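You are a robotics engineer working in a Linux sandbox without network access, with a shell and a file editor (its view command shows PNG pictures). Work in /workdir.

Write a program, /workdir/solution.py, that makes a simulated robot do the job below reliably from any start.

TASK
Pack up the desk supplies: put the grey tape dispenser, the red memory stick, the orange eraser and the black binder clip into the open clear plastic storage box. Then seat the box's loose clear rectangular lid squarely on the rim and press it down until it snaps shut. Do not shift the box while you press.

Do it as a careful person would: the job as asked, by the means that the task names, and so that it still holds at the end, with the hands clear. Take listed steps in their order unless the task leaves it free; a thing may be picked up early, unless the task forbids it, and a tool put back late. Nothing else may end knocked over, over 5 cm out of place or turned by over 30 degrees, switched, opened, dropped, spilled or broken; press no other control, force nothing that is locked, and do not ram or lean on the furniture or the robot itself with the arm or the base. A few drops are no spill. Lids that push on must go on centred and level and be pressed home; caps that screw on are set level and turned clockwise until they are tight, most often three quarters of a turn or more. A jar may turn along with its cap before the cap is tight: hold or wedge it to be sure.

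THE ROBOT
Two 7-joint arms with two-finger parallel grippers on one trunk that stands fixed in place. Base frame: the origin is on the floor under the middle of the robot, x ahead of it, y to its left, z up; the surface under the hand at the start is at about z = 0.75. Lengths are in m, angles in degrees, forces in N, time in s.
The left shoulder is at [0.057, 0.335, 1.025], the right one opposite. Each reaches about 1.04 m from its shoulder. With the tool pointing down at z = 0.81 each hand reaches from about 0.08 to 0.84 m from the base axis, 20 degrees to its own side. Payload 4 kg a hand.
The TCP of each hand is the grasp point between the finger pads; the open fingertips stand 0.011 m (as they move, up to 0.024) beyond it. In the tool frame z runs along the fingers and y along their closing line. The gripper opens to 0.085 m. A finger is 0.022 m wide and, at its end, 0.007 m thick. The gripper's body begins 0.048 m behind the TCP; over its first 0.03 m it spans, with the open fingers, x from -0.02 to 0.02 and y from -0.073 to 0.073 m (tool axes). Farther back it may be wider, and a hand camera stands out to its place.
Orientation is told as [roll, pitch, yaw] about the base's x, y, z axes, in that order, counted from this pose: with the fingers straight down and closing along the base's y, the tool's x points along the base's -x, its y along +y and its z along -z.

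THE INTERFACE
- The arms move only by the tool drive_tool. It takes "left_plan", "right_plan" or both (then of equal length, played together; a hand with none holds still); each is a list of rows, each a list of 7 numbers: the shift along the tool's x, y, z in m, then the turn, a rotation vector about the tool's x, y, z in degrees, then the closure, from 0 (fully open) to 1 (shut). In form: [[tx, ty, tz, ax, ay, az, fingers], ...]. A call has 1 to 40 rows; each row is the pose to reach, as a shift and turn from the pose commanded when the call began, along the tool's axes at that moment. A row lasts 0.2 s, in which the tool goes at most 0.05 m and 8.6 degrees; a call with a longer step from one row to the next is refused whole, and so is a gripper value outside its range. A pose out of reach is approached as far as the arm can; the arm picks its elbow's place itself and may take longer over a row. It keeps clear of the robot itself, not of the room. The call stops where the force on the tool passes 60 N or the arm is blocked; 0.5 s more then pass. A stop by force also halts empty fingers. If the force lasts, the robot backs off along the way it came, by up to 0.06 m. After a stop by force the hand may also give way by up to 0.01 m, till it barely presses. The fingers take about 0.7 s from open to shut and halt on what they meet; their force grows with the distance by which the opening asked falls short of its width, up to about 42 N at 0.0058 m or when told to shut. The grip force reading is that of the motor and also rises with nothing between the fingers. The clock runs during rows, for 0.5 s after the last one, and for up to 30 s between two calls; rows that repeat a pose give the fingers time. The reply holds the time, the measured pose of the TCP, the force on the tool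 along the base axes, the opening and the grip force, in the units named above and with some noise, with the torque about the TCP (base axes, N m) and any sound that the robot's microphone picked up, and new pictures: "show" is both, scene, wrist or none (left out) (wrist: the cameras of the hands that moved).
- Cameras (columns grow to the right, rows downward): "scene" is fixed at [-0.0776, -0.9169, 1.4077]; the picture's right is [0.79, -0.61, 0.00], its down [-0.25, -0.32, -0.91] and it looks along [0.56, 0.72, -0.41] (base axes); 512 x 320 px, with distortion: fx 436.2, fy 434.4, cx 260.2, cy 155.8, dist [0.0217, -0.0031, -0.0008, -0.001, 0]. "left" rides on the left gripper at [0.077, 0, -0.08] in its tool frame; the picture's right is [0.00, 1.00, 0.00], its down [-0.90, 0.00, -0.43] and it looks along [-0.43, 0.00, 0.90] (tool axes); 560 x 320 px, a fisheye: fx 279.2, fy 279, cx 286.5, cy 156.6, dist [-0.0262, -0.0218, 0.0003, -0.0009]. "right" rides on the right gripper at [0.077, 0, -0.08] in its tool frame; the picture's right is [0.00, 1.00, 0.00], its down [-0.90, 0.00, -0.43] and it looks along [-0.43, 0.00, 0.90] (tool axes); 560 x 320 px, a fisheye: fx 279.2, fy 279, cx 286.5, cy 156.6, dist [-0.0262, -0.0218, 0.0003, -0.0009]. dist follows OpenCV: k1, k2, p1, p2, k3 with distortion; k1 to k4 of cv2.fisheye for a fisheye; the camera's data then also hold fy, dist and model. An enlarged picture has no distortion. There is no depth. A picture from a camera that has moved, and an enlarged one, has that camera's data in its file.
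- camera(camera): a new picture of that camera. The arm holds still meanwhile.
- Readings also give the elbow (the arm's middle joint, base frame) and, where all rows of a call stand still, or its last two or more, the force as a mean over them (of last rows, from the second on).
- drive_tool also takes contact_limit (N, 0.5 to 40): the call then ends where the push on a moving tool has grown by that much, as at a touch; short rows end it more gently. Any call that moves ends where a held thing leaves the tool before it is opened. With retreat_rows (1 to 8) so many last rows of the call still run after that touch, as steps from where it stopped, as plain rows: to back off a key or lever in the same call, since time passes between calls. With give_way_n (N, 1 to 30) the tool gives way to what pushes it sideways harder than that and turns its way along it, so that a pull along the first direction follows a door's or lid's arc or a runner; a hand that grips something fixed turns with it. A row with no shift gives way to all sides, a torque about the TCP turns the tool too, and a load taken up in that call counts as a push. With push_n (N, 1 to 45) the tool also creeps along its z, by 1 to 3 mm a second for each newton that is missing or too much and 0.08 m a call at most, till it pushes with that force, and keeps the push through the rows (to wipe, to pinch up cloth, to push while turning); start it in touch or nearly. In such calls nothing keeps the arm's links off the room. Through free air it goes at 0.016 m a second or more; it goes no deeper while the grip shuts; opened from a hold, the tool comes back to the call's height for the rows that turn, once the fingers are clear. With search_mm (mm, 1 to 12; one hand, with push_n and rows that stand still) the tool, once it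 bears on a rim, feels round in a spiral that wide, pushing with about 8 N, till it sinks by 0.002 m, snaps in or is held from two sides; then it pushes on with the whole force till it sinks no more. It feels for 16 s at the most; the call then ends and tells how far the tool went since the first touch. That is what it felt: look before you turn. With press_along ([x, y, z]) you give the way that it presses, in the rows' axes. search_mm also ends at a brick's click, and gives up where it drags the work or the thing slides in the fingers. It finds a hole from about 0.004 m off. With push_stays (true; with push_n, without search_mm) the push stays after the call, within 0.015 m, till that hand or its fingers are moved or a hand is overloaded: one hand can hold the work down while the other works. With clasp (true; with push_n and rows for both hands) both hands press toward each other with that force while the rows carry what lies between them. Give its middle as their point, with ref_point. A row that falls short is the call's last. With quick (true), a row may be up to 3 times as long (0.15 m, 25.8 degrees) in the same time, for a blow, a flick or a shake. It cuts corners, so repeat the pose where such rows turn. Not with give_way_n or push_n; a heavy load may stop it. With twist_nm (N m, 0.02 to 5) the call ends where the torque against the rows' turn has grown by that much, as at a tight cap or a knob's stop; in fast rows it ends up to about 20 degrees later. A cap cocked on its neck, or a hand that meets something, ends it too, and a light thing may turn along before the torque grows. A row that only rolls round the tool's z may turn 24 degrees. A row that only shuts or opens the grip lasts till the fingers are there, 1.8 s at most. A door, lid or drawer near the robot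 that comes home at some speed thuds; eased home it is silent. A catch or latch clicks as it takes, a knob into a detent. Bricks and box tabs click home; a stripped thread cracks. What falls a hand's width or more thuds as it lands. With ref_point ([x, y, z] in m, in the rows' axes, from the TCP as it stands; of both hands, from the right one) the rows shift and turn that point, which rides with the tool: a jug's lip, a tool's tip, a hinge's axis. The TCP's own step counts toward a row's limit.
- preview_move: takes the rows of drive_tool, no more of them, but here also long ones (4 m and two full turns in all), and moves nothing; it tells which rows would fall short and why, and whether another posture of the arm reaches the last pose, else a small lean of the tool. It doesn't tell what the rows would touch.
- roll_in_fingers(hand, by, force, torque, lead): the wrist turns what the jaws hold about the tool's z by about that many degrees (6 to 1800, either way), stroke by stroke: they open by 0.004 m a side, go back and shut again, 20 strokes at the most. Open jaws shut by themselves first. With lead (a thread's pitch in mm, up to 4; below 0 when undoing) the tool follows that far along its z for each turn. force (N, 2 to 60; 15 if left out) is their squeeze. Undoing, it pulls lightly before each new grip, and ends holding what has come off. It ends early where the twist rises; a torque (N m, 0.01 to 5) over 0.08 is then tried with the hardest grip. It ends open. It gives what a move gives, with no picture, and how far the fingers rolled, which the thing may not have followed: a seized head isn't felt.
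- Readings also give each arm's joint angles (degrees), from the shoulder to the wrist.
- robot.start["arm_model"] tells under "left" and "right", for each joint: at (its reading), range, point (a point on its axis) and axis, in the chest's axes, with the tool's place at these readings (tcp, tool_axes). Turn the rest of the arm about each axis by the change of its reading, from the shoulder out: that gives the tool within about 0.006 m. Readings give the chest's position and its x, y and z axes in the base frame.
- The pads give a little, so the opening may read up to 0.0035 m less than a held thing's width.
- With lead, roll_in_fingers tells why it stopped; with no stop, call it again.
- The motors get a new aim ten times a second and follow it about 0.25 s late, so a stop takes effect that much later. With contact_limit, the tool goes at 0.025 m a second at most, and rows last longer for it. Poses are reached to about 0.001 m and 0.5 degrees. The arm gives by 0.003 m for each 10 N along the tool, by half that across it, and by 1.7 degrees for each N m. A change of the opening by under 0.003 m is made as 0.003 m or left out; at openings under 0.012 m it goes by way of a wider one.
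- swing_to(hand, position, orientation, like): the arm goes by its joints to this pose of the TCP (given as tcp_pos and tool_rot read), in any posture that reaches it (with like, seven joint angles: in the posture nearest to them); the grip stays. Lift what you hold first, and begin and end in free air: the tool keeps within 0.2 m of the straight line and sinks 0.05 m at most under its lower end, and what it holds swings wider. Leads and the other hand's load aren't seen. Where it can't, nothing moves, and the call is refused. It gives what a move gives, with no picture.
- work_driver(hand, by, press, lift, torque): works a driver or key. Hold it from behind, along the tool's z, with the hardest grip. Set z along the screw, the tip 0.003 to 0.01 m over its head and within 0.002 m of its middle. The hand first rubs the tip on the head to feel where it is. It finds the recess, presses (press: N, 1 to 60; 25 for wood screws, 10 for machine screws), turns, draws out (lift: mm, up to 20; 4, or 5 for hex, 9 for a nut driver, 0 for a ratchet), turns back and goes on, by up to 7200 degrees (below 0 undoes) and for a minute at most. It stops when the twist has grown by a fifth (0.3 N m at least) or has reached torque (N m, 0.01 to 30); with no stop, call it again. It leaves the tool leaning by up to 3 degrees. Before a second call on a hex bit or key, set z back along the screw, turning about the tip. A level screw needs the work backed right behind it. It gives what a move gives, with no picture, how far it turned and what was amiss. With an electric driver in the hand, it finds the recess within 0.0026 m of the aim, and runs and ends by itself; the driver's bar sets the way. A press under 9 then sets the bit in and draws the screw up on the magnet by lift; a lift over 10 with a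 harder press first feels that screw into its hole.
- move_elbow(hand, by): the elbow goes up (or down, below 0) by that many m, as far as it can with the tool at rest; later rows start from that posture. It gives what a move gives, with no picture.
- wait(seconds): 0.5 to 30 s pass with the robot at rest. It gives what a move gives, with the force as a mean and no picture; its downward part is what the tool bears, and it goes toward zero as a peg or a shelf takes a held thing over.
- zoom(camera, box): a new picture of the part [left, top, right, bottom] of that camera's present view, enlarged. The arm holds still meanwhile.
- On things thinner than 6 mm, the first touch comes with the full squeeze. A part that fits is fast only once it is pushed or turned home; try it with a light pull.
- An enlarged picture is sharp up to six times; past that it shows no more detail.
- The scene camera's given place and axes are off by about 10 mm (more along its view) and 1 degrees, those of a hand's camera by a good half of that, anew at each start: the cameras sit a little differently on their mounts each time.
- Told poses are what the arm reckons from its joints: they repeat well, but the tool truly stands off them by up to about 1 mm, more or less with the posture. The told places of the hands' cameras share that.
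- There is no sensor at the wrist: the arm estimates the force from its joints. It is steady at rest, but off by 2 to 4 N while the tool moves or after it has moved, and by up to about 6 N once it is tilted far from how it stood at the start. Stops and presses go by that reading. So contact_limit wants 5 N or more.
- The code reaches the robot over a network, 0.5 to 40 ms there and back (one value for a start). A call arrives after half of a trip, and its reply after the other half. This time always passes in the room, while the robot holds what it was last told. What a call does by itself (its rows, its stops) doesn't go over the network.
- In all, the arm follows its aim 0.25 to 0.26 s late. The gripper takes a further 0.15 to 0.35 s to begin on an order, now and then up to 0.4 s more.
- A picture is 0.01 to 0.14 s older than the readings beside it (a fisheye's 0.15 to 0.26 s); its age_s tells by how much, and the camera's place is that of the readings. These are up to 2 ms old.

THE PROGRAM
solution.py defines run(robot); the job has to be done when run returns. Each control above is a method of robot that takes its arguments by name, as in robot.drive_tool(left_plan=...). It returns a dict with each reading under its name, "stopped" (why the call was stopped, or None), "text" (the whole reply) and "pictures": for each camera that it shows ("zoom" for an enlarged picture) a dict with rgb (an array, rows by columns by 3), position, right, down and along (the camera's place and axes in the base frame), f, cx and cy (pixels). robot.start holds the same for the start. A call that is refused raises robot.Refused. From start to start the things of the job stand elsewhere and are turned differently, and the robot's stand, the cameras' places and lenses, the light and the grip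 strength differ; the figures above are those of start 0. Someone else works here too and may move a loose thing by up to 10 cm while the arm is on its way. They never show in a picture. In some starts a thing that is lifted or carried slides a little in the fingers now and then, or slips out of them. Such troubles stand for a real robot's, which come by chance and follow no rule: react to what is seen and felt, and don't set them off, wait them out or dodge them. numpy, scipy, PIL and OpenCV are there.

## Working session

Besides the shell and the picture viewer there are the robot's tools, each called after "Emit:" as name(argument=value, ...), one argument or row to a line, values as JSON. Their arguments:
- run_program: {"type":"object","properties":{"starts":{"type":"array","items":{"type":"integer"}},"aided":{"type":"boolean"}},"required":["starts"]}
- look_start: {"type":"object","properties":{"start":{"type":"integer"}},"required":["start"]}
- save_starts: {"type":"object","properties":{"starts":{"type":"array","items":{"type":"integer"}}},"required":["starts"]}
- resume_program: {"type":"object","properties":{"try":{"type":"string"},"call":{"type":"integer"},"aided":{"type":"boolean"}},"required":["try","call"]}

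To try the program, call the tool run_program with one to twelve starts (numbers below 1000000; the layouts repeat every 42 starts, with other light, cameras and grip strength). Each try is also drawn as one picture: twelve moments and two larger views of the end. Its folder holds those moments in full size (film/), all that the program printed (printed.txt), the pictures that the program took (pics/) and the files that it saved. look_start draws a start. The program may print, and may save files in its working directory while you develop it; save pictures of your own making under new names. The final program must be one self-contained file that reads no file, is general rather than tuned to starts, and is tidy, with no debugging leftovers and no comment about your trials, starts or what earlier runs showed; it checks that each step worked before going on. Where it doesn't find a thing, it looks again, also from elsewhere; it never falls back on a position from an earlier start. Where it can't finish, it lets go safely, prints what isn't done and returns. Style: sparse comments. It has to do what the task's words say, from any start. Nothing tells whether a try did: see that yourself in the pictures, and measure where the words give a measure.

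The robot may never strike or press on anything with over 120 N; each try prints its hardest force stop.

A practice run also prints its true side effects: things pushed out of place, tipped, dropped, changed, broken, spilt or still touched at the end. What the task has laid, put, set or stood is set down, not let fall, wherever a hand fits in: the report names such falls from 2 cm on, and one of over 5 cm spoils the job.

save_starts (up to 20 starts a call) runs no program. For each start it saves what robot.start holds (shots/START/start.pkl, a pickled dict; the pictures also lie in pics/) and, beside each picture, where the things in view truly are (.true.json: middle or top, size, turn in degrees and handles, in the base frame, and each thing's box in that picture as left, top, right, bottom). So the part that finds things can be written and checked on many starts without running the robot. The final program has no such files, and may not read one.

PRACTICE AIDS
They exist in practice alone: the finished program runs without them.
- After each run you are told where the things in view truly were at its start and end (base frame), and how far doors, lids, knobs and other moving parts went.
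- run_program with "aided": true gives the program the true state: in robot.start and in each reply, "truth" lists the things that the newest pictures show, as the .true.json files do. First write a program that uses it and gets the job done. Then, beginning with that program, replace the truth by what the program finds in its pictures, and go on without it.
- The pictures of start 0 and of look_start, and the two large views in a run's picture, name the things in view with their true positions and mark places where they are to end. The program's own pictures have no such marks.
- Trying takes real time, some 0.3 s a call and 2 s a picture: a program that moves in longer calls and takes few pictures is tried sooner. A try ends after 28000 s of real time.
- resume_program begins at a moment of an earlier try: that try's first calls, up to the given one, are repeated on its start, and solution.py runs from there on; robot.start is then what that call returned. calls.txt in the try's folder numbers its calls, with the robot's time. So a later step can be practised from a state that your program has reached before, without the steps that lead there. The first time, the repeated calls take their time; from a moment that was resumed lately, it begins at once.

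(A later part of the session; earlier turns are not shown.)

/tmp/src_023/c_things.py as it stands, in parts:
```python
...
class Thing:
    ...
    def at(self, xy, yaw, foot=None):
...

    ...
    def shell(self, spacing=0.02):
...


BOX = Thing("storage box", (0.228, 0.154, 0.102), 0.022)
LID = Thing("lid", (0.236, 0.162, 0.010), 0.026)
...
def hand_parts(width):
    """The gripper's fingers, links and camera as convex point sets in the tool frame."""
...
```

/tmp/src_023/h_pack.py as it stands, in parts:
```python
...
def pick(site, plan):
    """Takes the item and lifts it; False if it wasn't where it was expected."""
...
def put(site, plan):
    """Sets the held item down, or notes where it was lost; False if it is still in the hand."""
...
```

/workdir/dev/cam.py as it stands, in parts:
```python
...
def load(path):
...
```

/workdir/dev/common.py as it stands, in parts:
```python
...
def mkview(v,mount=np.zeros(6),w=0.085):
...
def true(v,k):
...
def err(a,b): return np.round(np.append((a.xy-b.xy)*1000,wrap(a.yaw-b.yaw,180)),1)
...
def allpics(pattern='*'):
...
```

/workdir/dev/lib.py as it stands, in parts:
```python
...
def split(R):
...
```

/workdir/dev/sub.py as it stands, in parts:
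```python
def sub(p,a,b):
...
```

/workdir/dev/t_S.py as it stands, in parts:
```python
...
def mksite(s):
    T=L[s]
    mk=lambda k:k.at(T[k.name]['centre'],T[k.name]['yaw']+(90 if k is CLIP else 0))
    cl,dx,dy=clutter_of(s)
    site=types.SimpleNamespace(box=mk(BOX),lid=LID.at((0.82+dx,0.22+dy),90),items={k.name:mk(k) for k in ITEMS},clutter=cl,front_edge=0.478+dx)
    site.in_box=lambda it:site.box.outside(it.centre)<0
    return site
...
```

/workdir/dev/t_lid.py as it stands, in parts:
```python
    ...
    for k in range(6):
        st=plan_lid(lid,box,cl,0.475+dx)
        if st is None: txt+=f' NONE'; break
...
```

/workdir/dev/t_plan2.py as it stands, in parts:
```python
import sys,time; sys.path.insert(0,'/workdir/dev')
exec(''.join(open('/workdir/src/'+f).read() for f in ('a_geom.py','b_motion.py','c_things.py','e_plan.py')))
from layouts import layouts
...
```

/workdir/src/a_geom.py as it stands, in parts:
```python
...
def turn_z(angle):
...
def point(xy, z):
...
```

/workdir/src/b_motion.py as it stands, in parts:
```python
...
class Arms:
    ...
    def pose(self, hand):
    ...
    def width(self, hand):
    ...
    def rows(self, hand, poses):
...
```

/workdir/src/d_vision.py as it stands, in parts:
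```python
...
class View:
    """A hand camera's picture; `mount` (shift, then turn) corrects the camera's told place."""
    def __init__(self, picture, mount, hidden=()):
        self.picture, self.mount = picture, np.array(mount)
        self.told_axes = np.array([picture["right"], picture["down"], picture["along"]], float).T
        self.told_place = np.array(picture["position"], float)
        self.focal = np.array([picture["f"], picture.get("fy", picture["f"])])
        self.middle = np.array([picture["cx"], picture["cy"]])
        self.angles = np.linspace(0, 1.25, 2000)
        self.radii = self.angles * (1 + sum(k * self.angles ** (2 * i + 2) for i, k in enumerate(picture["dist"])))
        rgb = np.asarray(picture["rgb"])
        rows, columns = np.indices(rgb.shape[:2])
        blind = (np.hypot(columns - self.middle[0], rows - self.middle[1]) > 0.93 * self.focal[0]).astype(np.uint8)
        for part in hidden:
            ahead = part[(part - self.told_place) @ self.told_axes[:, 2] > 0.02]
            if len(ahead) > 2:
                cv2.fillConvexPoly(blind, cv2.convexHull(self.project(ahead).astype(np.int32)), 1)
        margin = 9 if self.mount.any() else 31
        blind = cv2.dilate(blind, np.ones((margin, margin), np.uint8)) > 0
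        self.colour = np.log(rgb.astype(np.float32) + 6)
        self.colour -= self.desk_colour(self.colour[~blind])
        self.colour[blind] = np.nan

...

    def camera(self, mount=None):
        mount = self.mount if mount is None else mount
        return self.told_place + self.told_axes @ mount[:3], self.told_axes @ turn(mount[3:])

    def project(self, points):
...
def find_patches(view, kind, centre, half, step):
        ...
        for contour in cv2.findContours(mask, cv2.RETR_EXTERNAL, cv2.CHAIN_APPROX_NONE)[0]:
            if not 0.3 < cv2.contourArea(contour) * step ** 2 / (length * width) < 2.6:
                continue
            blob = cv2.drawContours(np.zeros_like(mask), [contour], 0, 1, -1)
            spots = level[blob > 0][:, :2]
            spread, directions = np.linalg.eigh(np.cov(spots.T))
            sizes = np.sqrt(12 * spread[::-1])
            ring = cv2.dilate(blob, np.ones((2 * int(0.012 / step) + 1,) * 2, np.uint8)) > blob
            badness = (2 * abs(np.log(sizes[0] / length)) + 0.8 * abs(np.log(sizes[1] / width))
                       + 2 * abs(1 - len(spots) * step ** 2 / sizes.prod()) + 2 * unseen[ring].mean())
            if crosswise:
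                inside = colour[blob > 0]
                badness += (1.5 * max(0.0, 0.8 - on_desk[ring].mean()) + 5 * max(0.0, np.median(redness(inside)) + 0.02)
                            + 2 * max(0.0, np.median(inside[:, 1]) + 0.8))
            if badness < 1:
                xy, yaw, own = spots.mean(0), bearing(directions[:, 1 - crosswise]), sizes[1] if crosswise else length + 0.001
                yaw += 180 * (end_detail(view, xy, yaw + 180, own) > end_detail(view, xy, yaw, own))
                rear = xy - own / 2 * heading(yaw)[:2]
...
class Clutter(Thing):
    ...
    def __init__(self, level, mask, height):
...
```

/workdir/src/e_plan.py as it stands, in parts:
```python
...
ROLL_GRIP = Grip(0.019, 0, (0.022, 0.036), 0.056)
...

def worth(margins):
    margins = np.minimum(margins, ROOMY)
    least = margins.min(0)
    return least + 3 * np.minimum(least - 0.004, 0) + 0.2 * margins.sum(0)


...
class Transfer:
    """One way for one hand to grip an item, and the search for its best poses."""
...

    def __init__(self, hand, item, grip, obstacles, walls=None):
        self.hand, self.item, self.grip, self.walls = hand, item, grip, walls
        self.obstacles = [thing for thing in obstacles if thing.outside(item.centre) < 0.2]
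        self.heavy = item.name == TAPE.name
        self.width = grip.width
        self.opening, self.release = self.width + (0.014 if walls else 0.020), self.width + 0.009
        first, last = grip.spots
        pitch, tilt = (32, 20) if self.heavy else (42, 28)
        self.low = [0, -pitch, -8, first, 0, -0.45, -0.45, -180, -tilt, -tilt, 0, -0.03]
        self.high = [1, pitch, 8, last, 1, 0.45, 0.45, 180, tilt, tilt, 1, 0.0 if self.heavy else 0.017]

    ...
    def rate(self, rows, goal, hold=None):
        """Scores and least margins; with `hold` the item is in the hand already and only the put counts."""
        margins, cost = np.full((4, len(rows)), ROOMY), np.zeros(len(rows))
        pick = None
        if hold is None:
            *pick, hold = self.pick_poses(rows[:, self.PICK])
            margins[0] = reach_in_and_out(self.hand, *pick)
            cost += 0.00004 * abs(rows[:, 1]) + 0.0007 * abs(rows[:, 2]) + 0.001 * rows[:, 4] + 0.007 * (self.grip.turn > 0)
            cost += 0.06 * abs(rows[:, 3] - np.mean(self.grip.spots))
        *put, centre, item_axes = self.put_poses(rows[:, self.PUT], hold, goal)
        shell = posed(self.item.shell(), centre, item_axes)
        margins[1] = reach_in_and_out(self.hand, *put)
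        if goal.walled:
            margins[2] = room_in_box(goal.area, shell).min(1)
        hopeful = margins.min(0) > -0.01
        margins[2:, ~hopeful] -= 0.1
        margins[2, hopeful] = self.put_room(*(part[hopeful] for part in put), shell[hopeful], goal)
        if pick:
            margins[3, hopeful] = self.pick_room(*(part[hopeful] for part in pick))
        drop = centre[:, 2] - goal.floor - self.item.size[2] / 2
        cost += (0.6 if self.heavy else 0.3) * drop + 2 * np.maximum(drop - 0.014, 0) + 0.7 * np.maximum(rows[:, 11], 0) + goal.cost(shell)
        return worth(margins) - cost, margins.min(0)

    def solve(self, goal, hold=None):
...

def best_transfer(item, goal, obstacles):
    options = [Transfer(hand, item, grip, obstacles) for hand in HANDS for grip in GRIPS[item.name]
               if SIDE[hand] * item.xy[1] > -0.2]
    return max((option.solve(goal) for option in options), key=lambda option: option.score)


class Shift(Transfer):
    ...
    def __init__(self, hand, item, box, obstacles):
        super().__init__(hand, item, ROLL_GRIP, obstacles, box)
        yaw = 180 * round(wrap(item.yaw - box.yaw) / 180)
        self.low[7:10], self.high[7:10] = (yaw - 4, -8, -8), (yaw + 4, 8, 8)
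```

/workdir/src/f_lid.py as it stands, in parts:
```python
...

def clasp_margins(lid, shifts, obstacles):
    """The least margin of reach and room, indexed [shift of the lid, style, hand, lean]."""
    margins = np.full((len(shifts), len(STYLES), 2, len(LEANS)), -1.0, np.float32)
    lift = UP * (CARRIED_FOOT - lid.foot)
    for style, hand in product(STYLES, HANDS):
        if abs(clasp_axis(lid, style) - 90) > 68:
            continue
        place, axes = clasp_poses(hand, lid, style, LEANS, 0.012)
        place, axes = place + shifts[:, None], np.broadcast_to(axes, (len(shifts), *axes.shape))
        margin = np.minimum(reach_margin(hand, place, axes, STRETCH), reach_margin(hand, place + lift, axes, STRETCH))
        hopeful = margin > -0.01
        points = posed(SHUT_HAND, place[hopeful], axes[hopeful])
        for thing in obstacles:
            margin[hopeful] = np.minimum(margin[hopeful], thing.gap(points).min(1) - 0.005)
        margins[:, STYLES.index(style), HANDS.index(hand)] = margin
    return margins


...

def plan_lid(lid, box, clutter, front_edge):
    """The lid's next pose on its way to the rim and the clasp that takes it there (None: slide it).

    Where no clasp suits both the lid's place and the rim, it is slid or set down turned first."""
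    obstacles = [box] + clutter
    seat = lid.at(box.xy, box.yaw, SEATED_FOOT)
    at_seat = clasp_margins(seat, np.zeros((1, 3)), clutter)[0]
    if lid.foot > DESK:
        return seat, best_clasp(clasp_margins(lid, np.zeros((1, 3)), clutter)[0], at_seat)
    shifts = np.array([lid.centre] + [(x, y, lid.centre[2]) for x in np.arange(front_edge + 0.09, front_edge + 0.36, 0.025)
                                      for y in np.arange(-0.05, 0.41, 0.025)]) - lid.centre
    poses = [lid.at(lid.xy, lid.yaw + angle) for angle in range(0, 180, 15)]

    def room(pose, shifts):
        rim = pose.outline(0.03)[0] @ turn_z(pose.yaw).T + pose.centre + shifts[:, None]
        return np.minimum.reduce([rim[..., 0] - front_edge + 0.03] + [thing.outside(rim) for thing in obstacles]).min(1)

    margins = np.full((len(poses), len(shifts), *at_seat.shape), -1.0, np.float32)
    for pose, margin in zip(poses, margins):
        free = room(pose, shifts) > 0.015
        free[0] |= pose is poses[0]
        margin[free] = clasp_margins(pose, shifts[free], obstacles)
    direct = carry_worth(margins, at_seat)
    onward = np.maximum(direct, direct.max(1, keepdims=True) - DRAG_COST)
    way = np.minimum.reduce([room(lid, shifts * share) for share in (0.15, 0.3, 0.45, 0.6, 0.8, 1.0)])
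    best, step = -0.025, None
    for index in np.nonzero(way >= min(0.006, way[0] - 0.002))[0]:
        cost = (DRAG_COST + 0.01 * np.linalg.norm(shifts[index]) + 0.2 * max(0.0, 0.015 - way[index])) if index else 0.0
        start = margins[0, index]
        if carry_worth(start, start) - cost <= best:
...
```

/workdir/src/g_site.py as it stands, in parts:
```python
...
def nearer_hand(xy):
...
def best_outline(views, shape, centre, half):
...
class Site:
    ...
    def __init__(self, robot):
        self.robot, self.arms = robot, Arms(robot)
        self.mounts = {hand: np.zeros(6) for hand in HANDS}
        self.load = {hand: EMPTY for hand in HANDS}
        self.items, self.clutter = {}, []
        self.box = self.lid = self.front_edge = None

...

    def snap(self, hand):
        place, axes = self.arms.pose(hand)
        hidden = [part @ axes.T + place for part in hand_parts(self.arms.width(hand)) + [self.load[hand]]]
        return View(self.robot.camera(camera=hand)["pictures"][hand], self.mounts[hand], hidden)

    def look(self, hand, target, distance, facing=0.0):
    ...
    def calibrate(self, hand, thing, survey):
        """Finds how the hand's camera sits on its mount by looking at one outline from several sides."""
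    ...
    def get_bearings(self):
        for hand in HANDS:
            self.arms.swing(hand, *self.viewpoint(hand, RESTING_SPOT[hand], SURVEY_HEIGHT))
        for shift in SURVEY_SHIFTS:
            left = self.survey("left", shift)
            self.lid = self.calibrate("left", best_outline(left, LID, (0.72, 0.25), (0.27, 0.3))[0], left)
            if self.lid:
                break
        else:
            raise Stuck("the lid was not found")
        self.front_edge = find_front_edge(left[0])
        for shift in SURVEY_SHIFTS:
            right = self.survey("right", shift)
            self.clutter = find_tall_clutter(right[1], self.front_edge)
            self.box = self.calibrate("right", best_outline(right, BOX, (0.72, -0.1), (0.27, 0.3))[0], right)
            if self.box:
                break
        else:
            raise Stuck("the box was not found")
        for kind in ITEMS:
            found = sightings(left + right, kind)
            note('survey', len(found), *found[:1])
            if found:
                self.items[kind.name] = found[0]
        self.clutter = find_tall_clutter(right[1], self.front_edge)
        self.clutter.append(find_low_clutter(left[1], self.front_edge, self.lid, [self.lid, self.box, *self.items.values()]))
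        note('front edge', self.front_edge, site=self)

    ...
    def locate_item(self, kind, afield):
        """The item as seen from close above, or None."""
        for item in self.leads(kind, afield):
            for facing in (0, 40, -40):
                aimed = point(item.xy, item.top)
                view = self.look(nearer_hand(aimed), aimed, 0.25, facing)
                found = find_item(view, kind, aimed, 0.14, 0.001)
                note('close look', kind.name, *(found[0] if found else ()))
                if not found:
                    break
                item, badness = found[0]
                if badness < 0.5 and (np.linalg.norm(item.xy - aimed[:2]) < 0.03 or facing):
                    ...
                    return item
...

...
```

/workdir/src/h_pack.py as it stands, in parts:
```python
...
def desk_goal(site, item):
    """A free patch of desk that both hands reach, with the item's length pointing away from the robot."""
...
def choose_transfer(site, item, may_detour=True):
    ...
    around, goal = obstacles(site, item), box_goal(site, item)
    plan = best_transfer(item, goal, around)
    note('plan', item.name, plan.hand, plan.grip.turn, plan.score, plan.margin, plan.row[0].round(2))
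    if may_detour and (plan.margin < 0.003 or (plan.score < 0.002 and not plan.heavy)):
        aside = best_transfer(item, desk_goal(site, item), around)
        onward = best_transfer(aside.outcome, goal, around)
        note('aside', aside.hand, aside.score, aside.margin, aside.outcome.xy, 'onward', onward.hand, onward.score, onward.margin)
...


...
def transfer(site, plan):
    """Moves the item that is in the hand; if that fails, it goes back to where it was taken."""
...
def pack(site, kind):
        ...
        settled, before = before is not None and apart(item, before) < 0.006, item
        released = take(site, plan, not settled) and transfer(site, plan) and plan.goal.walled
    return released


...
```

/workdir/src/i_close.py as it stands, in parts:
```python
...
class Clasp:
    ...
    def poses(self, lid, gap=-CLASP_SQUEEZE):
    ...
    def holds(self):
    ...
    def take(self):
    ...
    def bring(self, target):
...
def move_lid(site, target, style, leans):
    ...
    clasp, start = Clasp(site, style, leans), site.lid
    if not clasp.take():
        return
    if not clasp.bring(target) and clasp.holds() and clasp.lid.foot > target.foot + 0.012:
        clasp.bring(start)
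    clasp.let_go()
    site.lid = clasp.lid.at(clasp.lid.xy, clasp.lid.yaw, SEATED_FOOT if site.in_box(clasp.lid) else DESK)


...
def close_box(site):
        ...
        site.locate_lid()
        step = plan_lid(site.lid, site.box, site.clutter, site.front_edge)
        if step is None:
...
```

```bash
cd /workdir; cat > /tmp/ed.py <<'EOF'
from sub import sub
# hide the lid while looking for the box
sub('d_vision.py','''        blind = (np.hypot(columns - self.middle[0], rows - self.middle[1]) > 0.93 * self.focal[0]).astype(np.uint8)
        for part in hidden:
            ahead = part[(part - self.told_place) @ self.told_axes[:, 2] > 0.02]
            if len(ahead) > 2:
                cv2.fillConvexPoly(blind, cv2.convexHull(self.project(ahead).astype(np.int32)), 1)
        margin = 9 if self.mount.any() else 31
        blind = cv2.dilate(blind, np.ones((margin, margin), np.uint8)) > 0
''','''        blind = (np.hypot(columns - self.middle[0], rows - self.middle[1]) > 0.93 * self.focal[0]).astype(np.uint8)
        for part in hidden:
            ahead = part[(part - self.told_place) @ self.told_axes[:, 2] > 0.02]
            if len(ahead) > 2:
                cv2.fillConvexPoly(blind, cv2.convexHull(self.project(ahead).astype(np.int32)), 1)
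        margin = 9 if self.mount.any() else 31
        blind = cv2.dilate(blind, np.ones((margin, margin), np.uint8)) > 0
''')
sub('g_site.py','''    def snap(self, hand):
        place, axes = self.arms.pose(hand)
        hidden = [part @ axes.T + place for part in hand_parts(self.arms.width(hand)) + [self.load[hand]]]
        return View(self.robot.camera(camera=hand)["pictures"][hand], self.mounts[hand], hidden)
''','''    def snap(self, hand):
        place, axes = self.arms.pose(hand)
        hidden = [part @ axes.T + place for part in hand_parts(self.arms.width(hand)) + [self.load[hand]]]
        return View(self.robot.camera(camera=hand)["pictures"][hand], self.mounts[hand], hidden)
''')
sub('g_site.py','''            self.box = self.calibrate("right", best_outline(right, BOX, (0.72, -0.1), (0.27, 0.3))[0], right)
''','''            without_lid = [view.without(self.lid) for view in right]
            self.box = self.calibrate("right", best_outline(without_lid, BOX, (0.72, -0.1), (0.27, 0.3))[0], right)
''')
sub('d_vision.py','''        self.picture, self.mount = picture, np.array(mount)
''','''        self.picture, self.mount, self.hidden = picture, np.array(mount), hidden
''')
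sub('d_vision.py','''    def camera(self, mount=None):
''','''    def without(self, thing):
        return View(self.picture, self.mount, [*self.hidden, thing.shell() @ turn_z(thing.yaw).T + thing.centre])

    def camera(self, mount=None):
''')
# items lying on a narrow side
sub('d_vision.py','''            badness = (2 * abs(np.log(sizes[0] / length)) + 0.8 * abs(np.log(sizes[1] / width))
''','''            badness = (2 * abs(np.log(sizes[0] / length)) + 0.8 * abs(np.log(sizes[1] / np.clip(sizes[1], kind.size[2], width)))
''')
sub('g_site.py','''            for facing in (0, 40, -40):
                aimed = point(item.xy, item.top)
                view = self.look(nearer_hand(aimed), aimed, 0.25, facing)
''','''            for facing, aside in (0, 0.0), (40, 0.0), (-40, 0.05):
                aimed = point(item.xy, item.top)
                view = self.look(nearer_hand(aimed), aimed - (aside, 0, 0), 0.25, facing)
''')
# poses that failed
sub('g_site.py','''        self.items, self.clutter = {}, []
''','''        self.items, self.clutter, self.failed = {}, [], []
''')
sub('e_plan.py','''def worth(margins):''','''def shunned(failed, place, axes):
    """A penalty for tool poses like those that have failed."""
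    return sum(0.012 * (np.linalg.norm(place - spot, axis=-1) < 0.03) * np.clip(5 * (axes * turned).sum((-1, -2)) - 14, 0, 1)
               for spot, turned in failed)


def worth(margins):''')
sub('e_plan.py','''    def __init__(self, hand, item, grip, obstacles, walls=None):
        self.hand, self.item, self.grip, self.walls = hand, item, grip, walls
''','''    def __init__(self, hand, item, grip, obstacles, failed, walls=None):
        self.hand, self.item, self.grip, self.failed, self.walls = hand, item, grip, failed, walls
''')
sub('e_plan.py','''            cost += 0.06 * abs(rows[:, 3] - np.mean(self.grip.spots))
''','''            cost += 0.06 * abs(rows[:, 3] - np.mean(self.grip.spots)) + shunned(self.failed, *pick[:2])
''')
sub('e_plan.py','''        return worth(margins) - cost, margins.min(0)
''','''        return worth(margins) - cost - 0.5 * shunned(self.failed, *put[:2]), margins.min(0)
''')
sub('e_plan.py','''def best_transfer(item, goal, obstacles):
    options = [Transfer(hand, item, grip, obstacles) for''','''def best_transfer(item, goal, obstacles, failed):
    options = [Transfer(hand, item, grip, obstacles, failed) for''')
sub('e_plan.py','super().__init__(hand, item, ROLL_GRIP, obstacles, box)','super().__init__(hand, item, ROLL_GRIP, obstacles, [], box)')
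sub('h_pack.py','best_transfer(item, goal, around)','best_transfer(item, goal, around, site.failed)')
sub('h_pack.py','best_transfer(item, desk_goal(site, item), around)','best_transfer(item, desk_goal(site, item), around, site.failed)')
sub('h_pack.py','best_transfer(aside.outcome, goal, around)','best_transfer(aside.outcome, goal, around, site.failed)')
sub('h_pack.py','''        released = take(site, plan, not settled) and transfer(site, plan) and plan.goal.walled
''','''        taken = take(site, plan, not settled)
        moved = taken and transfer(site, plan)
        if not moved:
            site.failed.append((plan.put if taken else plan.pick)[:2])
        released = moved and plan.goal.walled
''')
sub('f_lid.py','def clasp_margins(lid, shifts, obstacles):','def clasp_margins(lid, shifts, obstacles, failed):')
sub('f_lid.py','HANDS.index(hand)] = margin','HANDS.index(hand)] = margin - shunned(failed, place, axes)')
sub('f_lid.py','def plan_lid(lid, box, clutter, front_edge):','def plan_lid(lid, box, clutter, front_edge, failed):')
sub('f_lid.py','clasp_margins(seat, np.zeros((1, 3)), clutter)','clasp_margins(seat, np.zeros((1, 3)), clutter, failed)')
sub('f_lid.py','clasp_margins(lid, np.zeros((1, 3)), clutter)','clasp_margins(lid, np.zeros((1, 3)), clutter, failed)')
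sub('f_lid.py','clasp_margins(pose, shifts[free], obstacles)','clasp_margins(pose, shifts[free], obstacles, failed)')
sub('i_close.py','site.clutter, site.front_edge)','site.clutter, site.front_edge, site.failed)')
sub('i_close.py','''    if not clasp.take():
        return
    if not clasp.bring(target) and clasp.holds() and clasp.lid.foot > target.foot + 0.012:
        clasp.bring(start)
''','''    if not clasp.take():
        site.failed += clasp.poses(start).values()
        return
    if not clasp.bring(target) and clasp.holds() and clasp.lid.foot > target.foot + 0.012:
        site.failed += clasp.poses(target).values()
        clasp.bring(start)
''')
EOF
PYTHONPATH=dev python /tmp/ed.py; sed -i 's/0.475+dx)/0.475+dx,[])/' dev/t_lid.py; grep -n "SimpleNamespace" dev/t_S.py; sed -i 's/SimpleNamespace(/SimpleNamespace(failed=[],/' dev/t_S.py
export OMP_NUM_THREADS=1; python dev/t_lid.py '[3]'; python dev/t_S2.py '[3]'; python dev/t_reg.py bem '0[23][35]*' | cut -c1-400; cat > /tmp/t.py <<'EOF'
exec(open('/workdir/dev/common.py').read())
seen={}
for l,p,m in [x for pat in ('025*','035*') for x in allpics(pat)]:
    if p['hand']=='right': seen.setdefault(l.split('#')[0],[]).append(p)
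for r,V in seen.items():
    vs=[mkview(p).without(true(V[1],LID) if 'box lid' in V[1]['truth'] else LID.at((0.82,0.22),90)) for p in V[:2]]
    b,q=best_outline(vs,BOX,(0.72,-0.1),(0.27,0.3)); print(r,err(b,true(V[1],BOX)),round(q,2),'box lid' in V[1]['truth'])
EOF
python /tmp/t.py
```

```text
7:    site=types.SimpleNamespace(box=mk(BOX),lid=LID.at((0.82+dx,0.22+dy),90),items={k.name:mk(k) for k in ITEMS},clutter=cl,front_edge=0.478+dx)
 3 [ 0.771 -0.091]  103: [8]drag[0.72 0.23] [14]seat y103 15/24 1s
 3 0.77 103 m4 [-27. -10.]| l m-2 [-27. -10.] l4/t37 rE9/t3 l2/t18  10s
MISS memory stick 023_start1#123
BAD binder clip 023_start1#176 [ 2.85 -1.22 -3.89] 0.55 
MISS binder clip 023_start1#178
BAD binder clip 023_start1#184 [ -29.99   -0.1  -178.54] 0.53 
BAD binder clip 023_start1#186 [8.98 0.68 0.54] 0.51 
BAD binder clip 023_start1#188 [2.99 1.36 0.75] 0.77 
BAD binder clip 023_start1#196 [ 2.25 -2.05 -3.84] 0.54 
MISS binder clip 023_start1#198
BAD binder clip 023_start1#228 [ -30.21    0.51 -178.45] 0.51 
BAD binder clip 023_start1#230 [9.79 0.56 0.87] 0.5 
BAD binder clip 023_start1#232 [ 2.1  -0.32 -0.25] 0.71 
BAD binder clip 023_start1#238 [ 2.82 -0.46 -1.77] 0.56 
MISS binder clip 023_start1#240
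MISS eraser 023_start3#94
BAD memory stick 023_start3#94 [-7.1   0.31 -2.23] 0.55 inbox
MISS eraser 023_start3#110
BAD memory stick 023_start3#110 [-9.24  1.55 -4.85] 0.52 inbox
MISS eraser 023_start3#122
BAD memory stick 023_start3#122 [-8.36  0.71 -3.72] 0.54 inbox
MISS eraser 023_start3#130
BAD memory stick 023_start3#130 [-8.47  2.05 -5.22] 0.52 inbox
BAD memory stick 025_start1#73 [-13.03   1.06 179.78] 0.03 inbox
BAD memory stick 025_start4#117 [-14.11   0.26 179.41] 0.03 inbox
BAD memory stick 025_start8#133 [-12.35  -1.1  179.93] 0.02 inbox
BAD binder clip 035_start4#107 [-0.92  1.5   1.98] 0.58 
MISS memory stick 035_start7#120
MISS binder clip 035_start9#141
MISS binder clip 035_start9#145
MISS binder clip 035_start9#149
binder clip 59 mean [ 0.96 -0.32 -0.38  0.17] sd [2.3  1.12 1.55 0.09] max [4.84 3.48 4.29 0.49] false [(np.float64(0.3), '025_start1#53'), (np.float64(0.42), '025_start1#42'), (np.float64(0.63), '035_start6#121'), (np.float64(0.64), '035_start4#88'), (np.float64(0.76), '025_start3#68')]
eraser 75 mean [0.27 0.16 0.26 0.08] sd [1.07 1.04 0.81 0.04] max [2.69 2.99 3.29 0.23] false []
memory stick 93 mean [ 0.03 -0.06  0.16  0.05] sd [1.13 1.1  0.57 0.03] max [2.78 2.77 2.08 0.2 ] false []
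025_start0 [ 4.7  5.2 -0.2] 0.76 True
025_start1 [ 1.6  1.7 -0.1] 0.25 True
025_start3 [ 5.3  6.  -0.1] 0.74 True
025_start4 [-2.4 -0.3  0.2] 0.57 True
025_start8 [ 9.1 10.8  0.3] 0.51 True
035_start10 [7.8 2.9 0.1] 0.99 True
035_start11 [ 4.6  4.3 -0.2] 0.91 True
035_start2 [ -4.6 -12.8  -0.7] 0.47 True
035_start4 [-2.5 -0.1  0.2] 0.57 True
035_start5 [ 192.  -274.3   38. ] 0.1 True
035_start6 [-5.1 -1.2  0.1] 0.49 True
035_start7 [ 0.6  1.3 -0.5] 0.69 True
035_start9 [-0.1 -2.8 -0.2] 0.97 True
```

```bash
cd /workdir; ls; ls src dev; wc -l src/*; ls runs | tail -20
```

```text
dev
pics
runs
shots
solution.py
src
start0
viz
dev:
build.py
cam.py
common.py
crop.py
data.py
debug.py
exp.py
exp_roll.py
exp_search.py
exp_seat.py
exp_survey.py
layouts.py
lg.py
lib.py
mont.py
mounts.pkl
o1.py
o2.py
o3.py
o4.py
odd.py
pics.py
shifts.json
sub.py
summ.py
t1.py
t2.py
t3.py
t4.py
t_B.py
t_N.py
t_S.py
t_S2.py
t_cal.py
t_items.py
t_lay.py
t_lid.py
t_plan.py
t_plan2.py
t_plan3.py
t_rack.py
t_rack2.py
t_reg.py
t_surv.py
t_tape.py
tile.py
v1.py

src:
a_geom.py
b_motion.py
c_things.py
d_vision.py
e_plan.py
f_lid.py
g_site.py
h_pack.py
i_close.py
z_run.py
  100 src/a_geom.py
   85 src/b_motion.py
  109 src/c_things.py
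  325 src/d_vision.py
  229 src/e_plan.py
  100 src/f_lid.py
  212 src/g_site.py
  175 src/h_pack.py
  198 src/i_close.py
   19 src/z_run.py
 1552 total
025_start3
025_start4
025_start8
026_start1
027_start1
028_start1
029_start1
030_start1
031_start1
032_start1
033_start1
034_start1
035_start10
035_start11
035_start2
035_start4
035_start5
035_start6
035_start7
035_start9
```

```bash
cd /workdir; cat src/a_geom.py src/b_motion.py src/c_things.py
```

```text
"""Packs four desk supplies into the storage box and snaps its lid shut."""
from collections import namedtuple
from itertools import product

import cv2
import numpy as np
from scipy import ndimage
from scipy.optimize import least_squares
from scipy.spatial.transform import Rotation

DESK = 0.750
UP = np.array([0.0, 0.0, 1.0])
DOWN_POSE = np.diag([-1.0, 1.0, -1.0])
HANDS = ("left", "right")
SIDE = {"left": 1, "right": -1}
SHOULDER = {"left": np.array([0.057, 0.335, 1.025]), "right": np.array([0.057, -0.335, 1.025])}
UPPER_ARM, FOREARM, HAND_LENGTH = 0.421, 0.314, 0.310
CAMERA_AT = np.array([0.077, 0.0, -0.08])
CAMERA_PITCH = 25.5
READY_JOINTS = (0, 20, 0, 70, 0, 60, 0)
FULL_OPENING, PAD_HALF_WIDTH = 0.085, 0.011


# ---------------------------------------------------------------- geometry

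def wrap(angle, period=360):
    return (angle + period / 2) % period - period / 2


def turn(vector):
    return Rotation.from_rotvec(vector, degrees=True).as_matrix()


def turn_z(angle):
    return turn(np.multiply.outer(angle, UP))


def heading(angle):
    a = np.radians(angle)
    return np.stack([np.cos(a), np.sin(a), np.zeros_like(a)], -1)


def bearing(vector):
    return np.degrees(np.arctan2(vector[..., 1], vector[..., 0]))


def point(xy, z):
    return np.array([xy[0], xy[1], z])


def leaning(lean, toward):
    """The turn that swings downward fingers by `lean` toward the bearing `toward`."""
    return turn(-np.asarray(lean)[..., None] * heading(np.asarray(toward) + 90.0))


def attitude(facing, lean=0.0, toward=0.0):
    """Tool axes with the camera on the side `facing` and the fingers leaning."""
    return leaning(lean, toward) @ turn_z(np.asarray(facing) + 180.0) @ DOWN_POSE


def from_rpy(rpy):
    return Rotation.from_euler("xyz", rpy, degrees=True).as_matrix() @ DOWN_POSE


def to_rpy(axes):
    return Rotation.from_matrix(axes @ DOWN_POSE).as_euler("xyz", degrees=True)


def tilt_and_facing(hand, place, axes):
    """Splits tool axes into a tilt vector and a facing unwrapped about the arm's bearing."""
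    normal = np.cross(-UP, axes[:, 2])
    sine = np.linalg.norm(normal)
    tilt = normal / max(sine, 1e-9) * np.degrees(np.arctan2(sine, -axes[2, 2]))
    arm = bearing(place - HAND_LENGTH * axes[:, 2] - SHOULDER[hand])
    return tilt, arm + wrap(bearing(turn(-tilt) @ axes[:, 0]) - arm)


def reach_margin(hand, place, axes, stretch=0.715):
    """How comfortably (m, below 0: not at all) the arm takes these poses with its elbow up."""
    fingers = axes[..., 2]
    wrist = place - HAND_LENGTH * fingers - SHOULDER[hand]
    span = np.linalg.norm(wrist, axis=-1)
    along = wrist / span[..., None]
    rise = UP - along * along[..., 2:]
    rise /= np.linalg.norm(rise, axis=-1, keepdims=True)
    cosine = np.clip((UPPER_ARM ** 2 + span ** 2 - FOREARM ** 2) / (2 * UPPER_ARM * span), -1, 1)[..., None]
    forearm = wrist - UPPER_ARM * (cosine * along + np.sqrt(1 - cosine ** 2) * rise)
    forearm /= np.linalg.norm(forearm, axis=-1, keepdims=True)

    def angle(a, b):
        size = np.linalg.norm(a, axis=-1) * np.linalg.norm(b, axis=-1) + 1e-9
        return np.degrees(np.arccos(np.clip((a * b).sum(-1) / size, -1, 1)))

    hinge = np.cross(forearm, fingers)
    bend = angle(forearm, fingers)
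    twist = angle(hinge, np.cross(UP, along))
    roll = angle(hinge, -axes[..., 1])
    slack = np.minimum.reduce([bend - 15, 108 - bend, 115 - twist, 148 - roll])
    return np.minimum.reduce([stretch - span, span - 0.33, slack * 0.002])



# ---------------------------------------------------------------- arms

def between(hand, start, end, step=0.045, spin=8.0, rows=None):
    """Evenly spaced poses up to `end`; the turn never goes round behind the wrist."""
    (tilt0, facing0), (tilt1, facing1) = tilt_and_facing(hand, *start), tilt_and_facing(hand, *end)
    sweep = np.hypot(np.linalg.norm(tilt1 - tilt0), facing1 - facing0) * 1.1
    rows = rows or int(max(np.linalg.norm(end[0] - start[0]) / step, sweep / spin)) + 1
    t = np.arange(1, rows + 1)[:, None] / rows
    axes = turn(tilt0 + (tilt1 - tilt0) * t) @ attitude(facing0 + (facing1 - facing0) * t[:, 0])
    return list(zip(start[0] + (end[0] - start[0]) * t, axes))


class Arms:
    """Cartesian moves in the base frame on top of the robot's relative rows."""

    def __init__(self, robot):
        self.robot = robot
        self.reply = robot.start
        self.closure = {hand: 0.0 for hand in HANDS}
        self.aim = {hand: self.pose(hand) for hand in HANDS}
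        self.snapped = self.lost = False

    def pose(self, hand):
        return np.array(self.reply[hand + "_tcp_pos"]), from_rpy(self.reply[hand + "_tool_rot"])

    def width(self, hand):
        return self.reply[hand + "_width"]

    def force(self, hand):
        return np.array(self.reply[hand + "_ft_force"])

    def holds(self, hand):
        return not self.lost and self.width(hand) > (1 - self.closure[hand]) * FULL_OPENING + 0.002

    def rows(self, hand, poses):
        start, start_axes = self.aim[hand]
        return [[*map(float, start_axes.T @ (place - start)),
                 *map(float, Rotation.from_matrix(start_axes.T @ axes).as_rotvec(degrees=True)),
                 float(self.closure[hand])] for place, axes in poses]

    def order(self, control, **arguments):
        """Calls a control; False if the robot refused, stopped or fell short."""
        try:
            self.reply = control(**arguments)
        except self.robot.Refused as refusal:
            print("Refused:", refusal)
            return False
        self.snapped |= "snap" in self.reply["text"]
        self.lost |= "left the tool" in self.reply["text"]
        return not self.reply["stopped"] and "out of reach" not in self.reply["text"]

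    def play(self, paths, rest=0, **options):
        """Plays the hands' paths together; False if they didn't get to the end."""
        paths = {hand: poses + poses[-1:] * rest for hand, poses in paths.items()}
        count = len(next(iter(paths.values())))
        size = 40 if count <= 40 else 30
        for first in range(0, count, size):
            parts = {hand: poses[first:first + size] for hand, poses in paths.items()}
            plans = {hand + "_plan": self.rows(hand, poses) for hand, poses in parts.items()}
            halted = not self.order(self.robot.drive_tool, **plans, **options)
            for hand, poses in parts.items():
                self.aim[hand] = self.pose(hand) if halted else poses[-1]
            if halted:
                return False
        return True

    def move(self, hand, place, axes=None, step=0.045, **options):
        end = place, self.aim[hand][1] if axes is None else axes
        return self.play({hand: between(hand, self.aim[hand], end, step)}, **options)

    def move_both(self, poses, step=0.045, **options):
        rows = max(len(between(hand, self.aim[hand], pose, step)) for hand, pose in poses.items())
        return self.play({hand: between(hand, self.aim[hand], pose, rows=rows) for hand, pose in poses.items()}, **options)

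    def set_fingers(self, hand, width):
        self.closure[hand] = 1 - width / FULL_OPENING
        self.play({hand: [self.aim[hand]]}, rest=1)

    def swing(self, hand, place, axes):
        arrived = self.order(self.robot.swing_to, hand=hand, position=[float(v) for v in place],
                             orientation=[float(v) for v in to_rpy(axes)], like=list(READY_JOINTS))
        self.aim[hand] = self.pose(hand)
        return arrived

# ---------------------------------------------------------------- things and the hand's shape

class Thing:
    """A rounded block standing on a level surface; `yaw` is the bearing of its length."""

    def __init__(self, name, size, corner=0.0, xy=(0.0, 0.0), yaw=0.0, foot=DESK):
        self.name, self.size, self.corner = name, np.array(size), corner
        self.xy, self.yaw, self.foot = np.array(xy[:2], float), float(yaw), foot

    def at(self, xy, yaw, foot=None):
        return Thing(self.name, self.size, self.corner, xy, yaw, self.foot if foot is None else foot)

    @property
    def top(self):
        return self.foot + self.size[2]

    @property
    def centre(self):
        return point(self.xy, self.foot + self.size[2] / 2)

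    def outside(self, points):
        """Signed distance from the footprint."""
        c, s = np.cos(np.radians(self.yaw)).item(), np.sin(np.radians(self.yaw)).item()
        x, y = points[..., 0] - float(self.xy[0]), points[..., 1] - float(self.xy[1])
        u = abs(c * x + s * y) - float(self.size[0] / 2 - self.corner)
        v = abs(c * y - s * x) - float(self.size[1] / 2 - self.corner)
        return np.sqrt(np.maximum(u, 0) ** 2 + np.maximum(v, 0) ** 2) + np.minimum(np.maximum(u, v), 0) - self.corner

    def gap(self, points):
        return np.maximum(self.outside(points), points[..., 2] - float(self.top))

    def outline(self, spacing):
        """Points round the footprint, from its middle and unturned, with their outward normals."""
        half = self.size[:2] / 2 - self.corner
        points, normals = [], []
        for side in range(4):
            normal, along = heading(90.0 * side), heading(90.0 * side + 90)
            out, run = half[side % 2], half[1 - side % 2]
            for t in np.linspace(-run, run, int(2 * run / spacing) + 2):
                points.append((out + self.corner) * normal + t * along)
                normals.append(normal)
            for angle in np.linspace(0, 90, int(1.57 * self.corner / spacing) + 2)[1:-1]:
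                normals.append(heading(90.0 * side + angle))
                points.append(out * normal + run * along + self.corner * normals[-1])
        return np.array(points), np.array(normals)

    def shell(self, spacing=0.02):
        ring = self.outline(spacing)[0]
        return np.vstack([ring - UP * self.size[2] / 2, ring + UP * self.size[2] / 2])


BOX = Thing("storage box", (0.228, 0.154, 0.102), 0.022)
LID = Thing("lid", (0.236, 0.162, 0.010), 0.026)
TAPE = Thing("tape dispenser", (0.150, 0.058, 0.072), 0.004)
STICK = Thing("memory stick", (0.065, 0.019, 0.011))
ERASER = Thing("eraser", (0.062, 0.022, 0.012))
CLIP = Thing("binder clip", (0.053, 0.032, 0.017))
BOX_WALL, BOX_TAPER, BOX_FLOOR = 0.003, 0.005, DESK + 0.004


def blocks(item):
    """The item's shape; the dispenser is a low base with a cutter, a hump and a roll on it."""
    if item.name != TAPE.name:
        return [item]
    return [Thing(item.name, size, 0.003, item.centre + ahead * heading(item.yaw), item.yaw, item.foot)
            for ahead, size in ((0.0, (0.150, 0.058, 0.037)), (-0.063, (0.024, 0.058, 0.060)),
                                (0.034, (0.056, 0.058, 0.054)), (-0.004, (0.130, 0.022, 0.072)))]


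def finger_angle(width):
    return np.arccos((width / 2 - 0.0057) / 0.0575) - 0.8716


def fingertip(width):
    """How far the fingertips stand beyond the TCP."""
    angle = finger_angle(width)
    return 0.037 * np.sin(angle) + 0.044 * np.cos(angle) - 0.033


def hand_parts(width):
    """The gripper's fingers, links and camera as convex point sets in the tool frame."""
    angle, tip, pad = finger_angle(width), fingertip(width), width / 2
    knee = (pad + 0.0255, tip - 0.051)
    crank = (0.0306 + 0.0315 * np.cos(angle) + 0.0038 * np.sin(angle),
             0.0315 * np.sin(angle) - 0.0038 * np.cos(angle) - 0.0835)
    chains = [[(0.011, pad, tip - 0.037), (0.011, pad, tip), (0.011, pad + 0.007, tip), (0.009, pad + 0.0135, tip - 0.009),
               (0.011, pad + 0.0135, tip - 0.037)],
              [(0.0195, pad + 0.006, tip - 0.039), (0.015, knee[0] + 0.005, knee[1] + 0.005), (0.015, knee[0] + 0.0065, knee[1]),
               (0.015, crank[0] + 0.0065, crank[1]), (0.015, crank[0] + 0.004, crank[1] - 0.006), (0.02, 0.03, -0.092),
               (0.02, 0.015, -0.075), (0.0195, pad, tip - 0.045)]]
    parts = []
    for chain in np.array(chains[0]), np.array(chains[1]):
        edge = np.vstack([np.linspace(a, b, int(np.linalg.norm(b - a) / 0.011) + 1, endpoint=False)
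                          for a, b in zip(chain, np.roll(chain, -1, 0))])
        parts += [np.vstack([edge * (1, side, 1), edge * (-1, side, 1)]) for side in (1, -1)]
    for xs, ys, zs in (((-0.02, 0.02), (-0.03, 0, 0.03), (-0.049, -0.06, -0.072)),
                       ((0.064, 0.081, 0.098), (-0.014, 0.014), (-0.084, -0.1, -0.116)),
                       ((-0.054, -0.04), (-0.015, 0.015), (-0.085, -0.103, -0.121)),
                       ((0.045, 0.079), (-0.046, 0, 0.046), (-0.137, -0.168))):
        parts.append(np.array([(x, y, z) for x in xs for y in ys for z in zs]))
    rings = ((0.03, -0.083), (0.0375, -0.095), (0.0375, -0.11), (0.0375, -0.125), (0.046, -0.14), (0.046, -0.17))
    parts.append(np.vstack([radius * heading(np.arange(0.0, 360, 30)) + UP * z for radius, z in rings]))
    return parts


def hand_points(width):
    return np.vstack(hand_parts(width))
```

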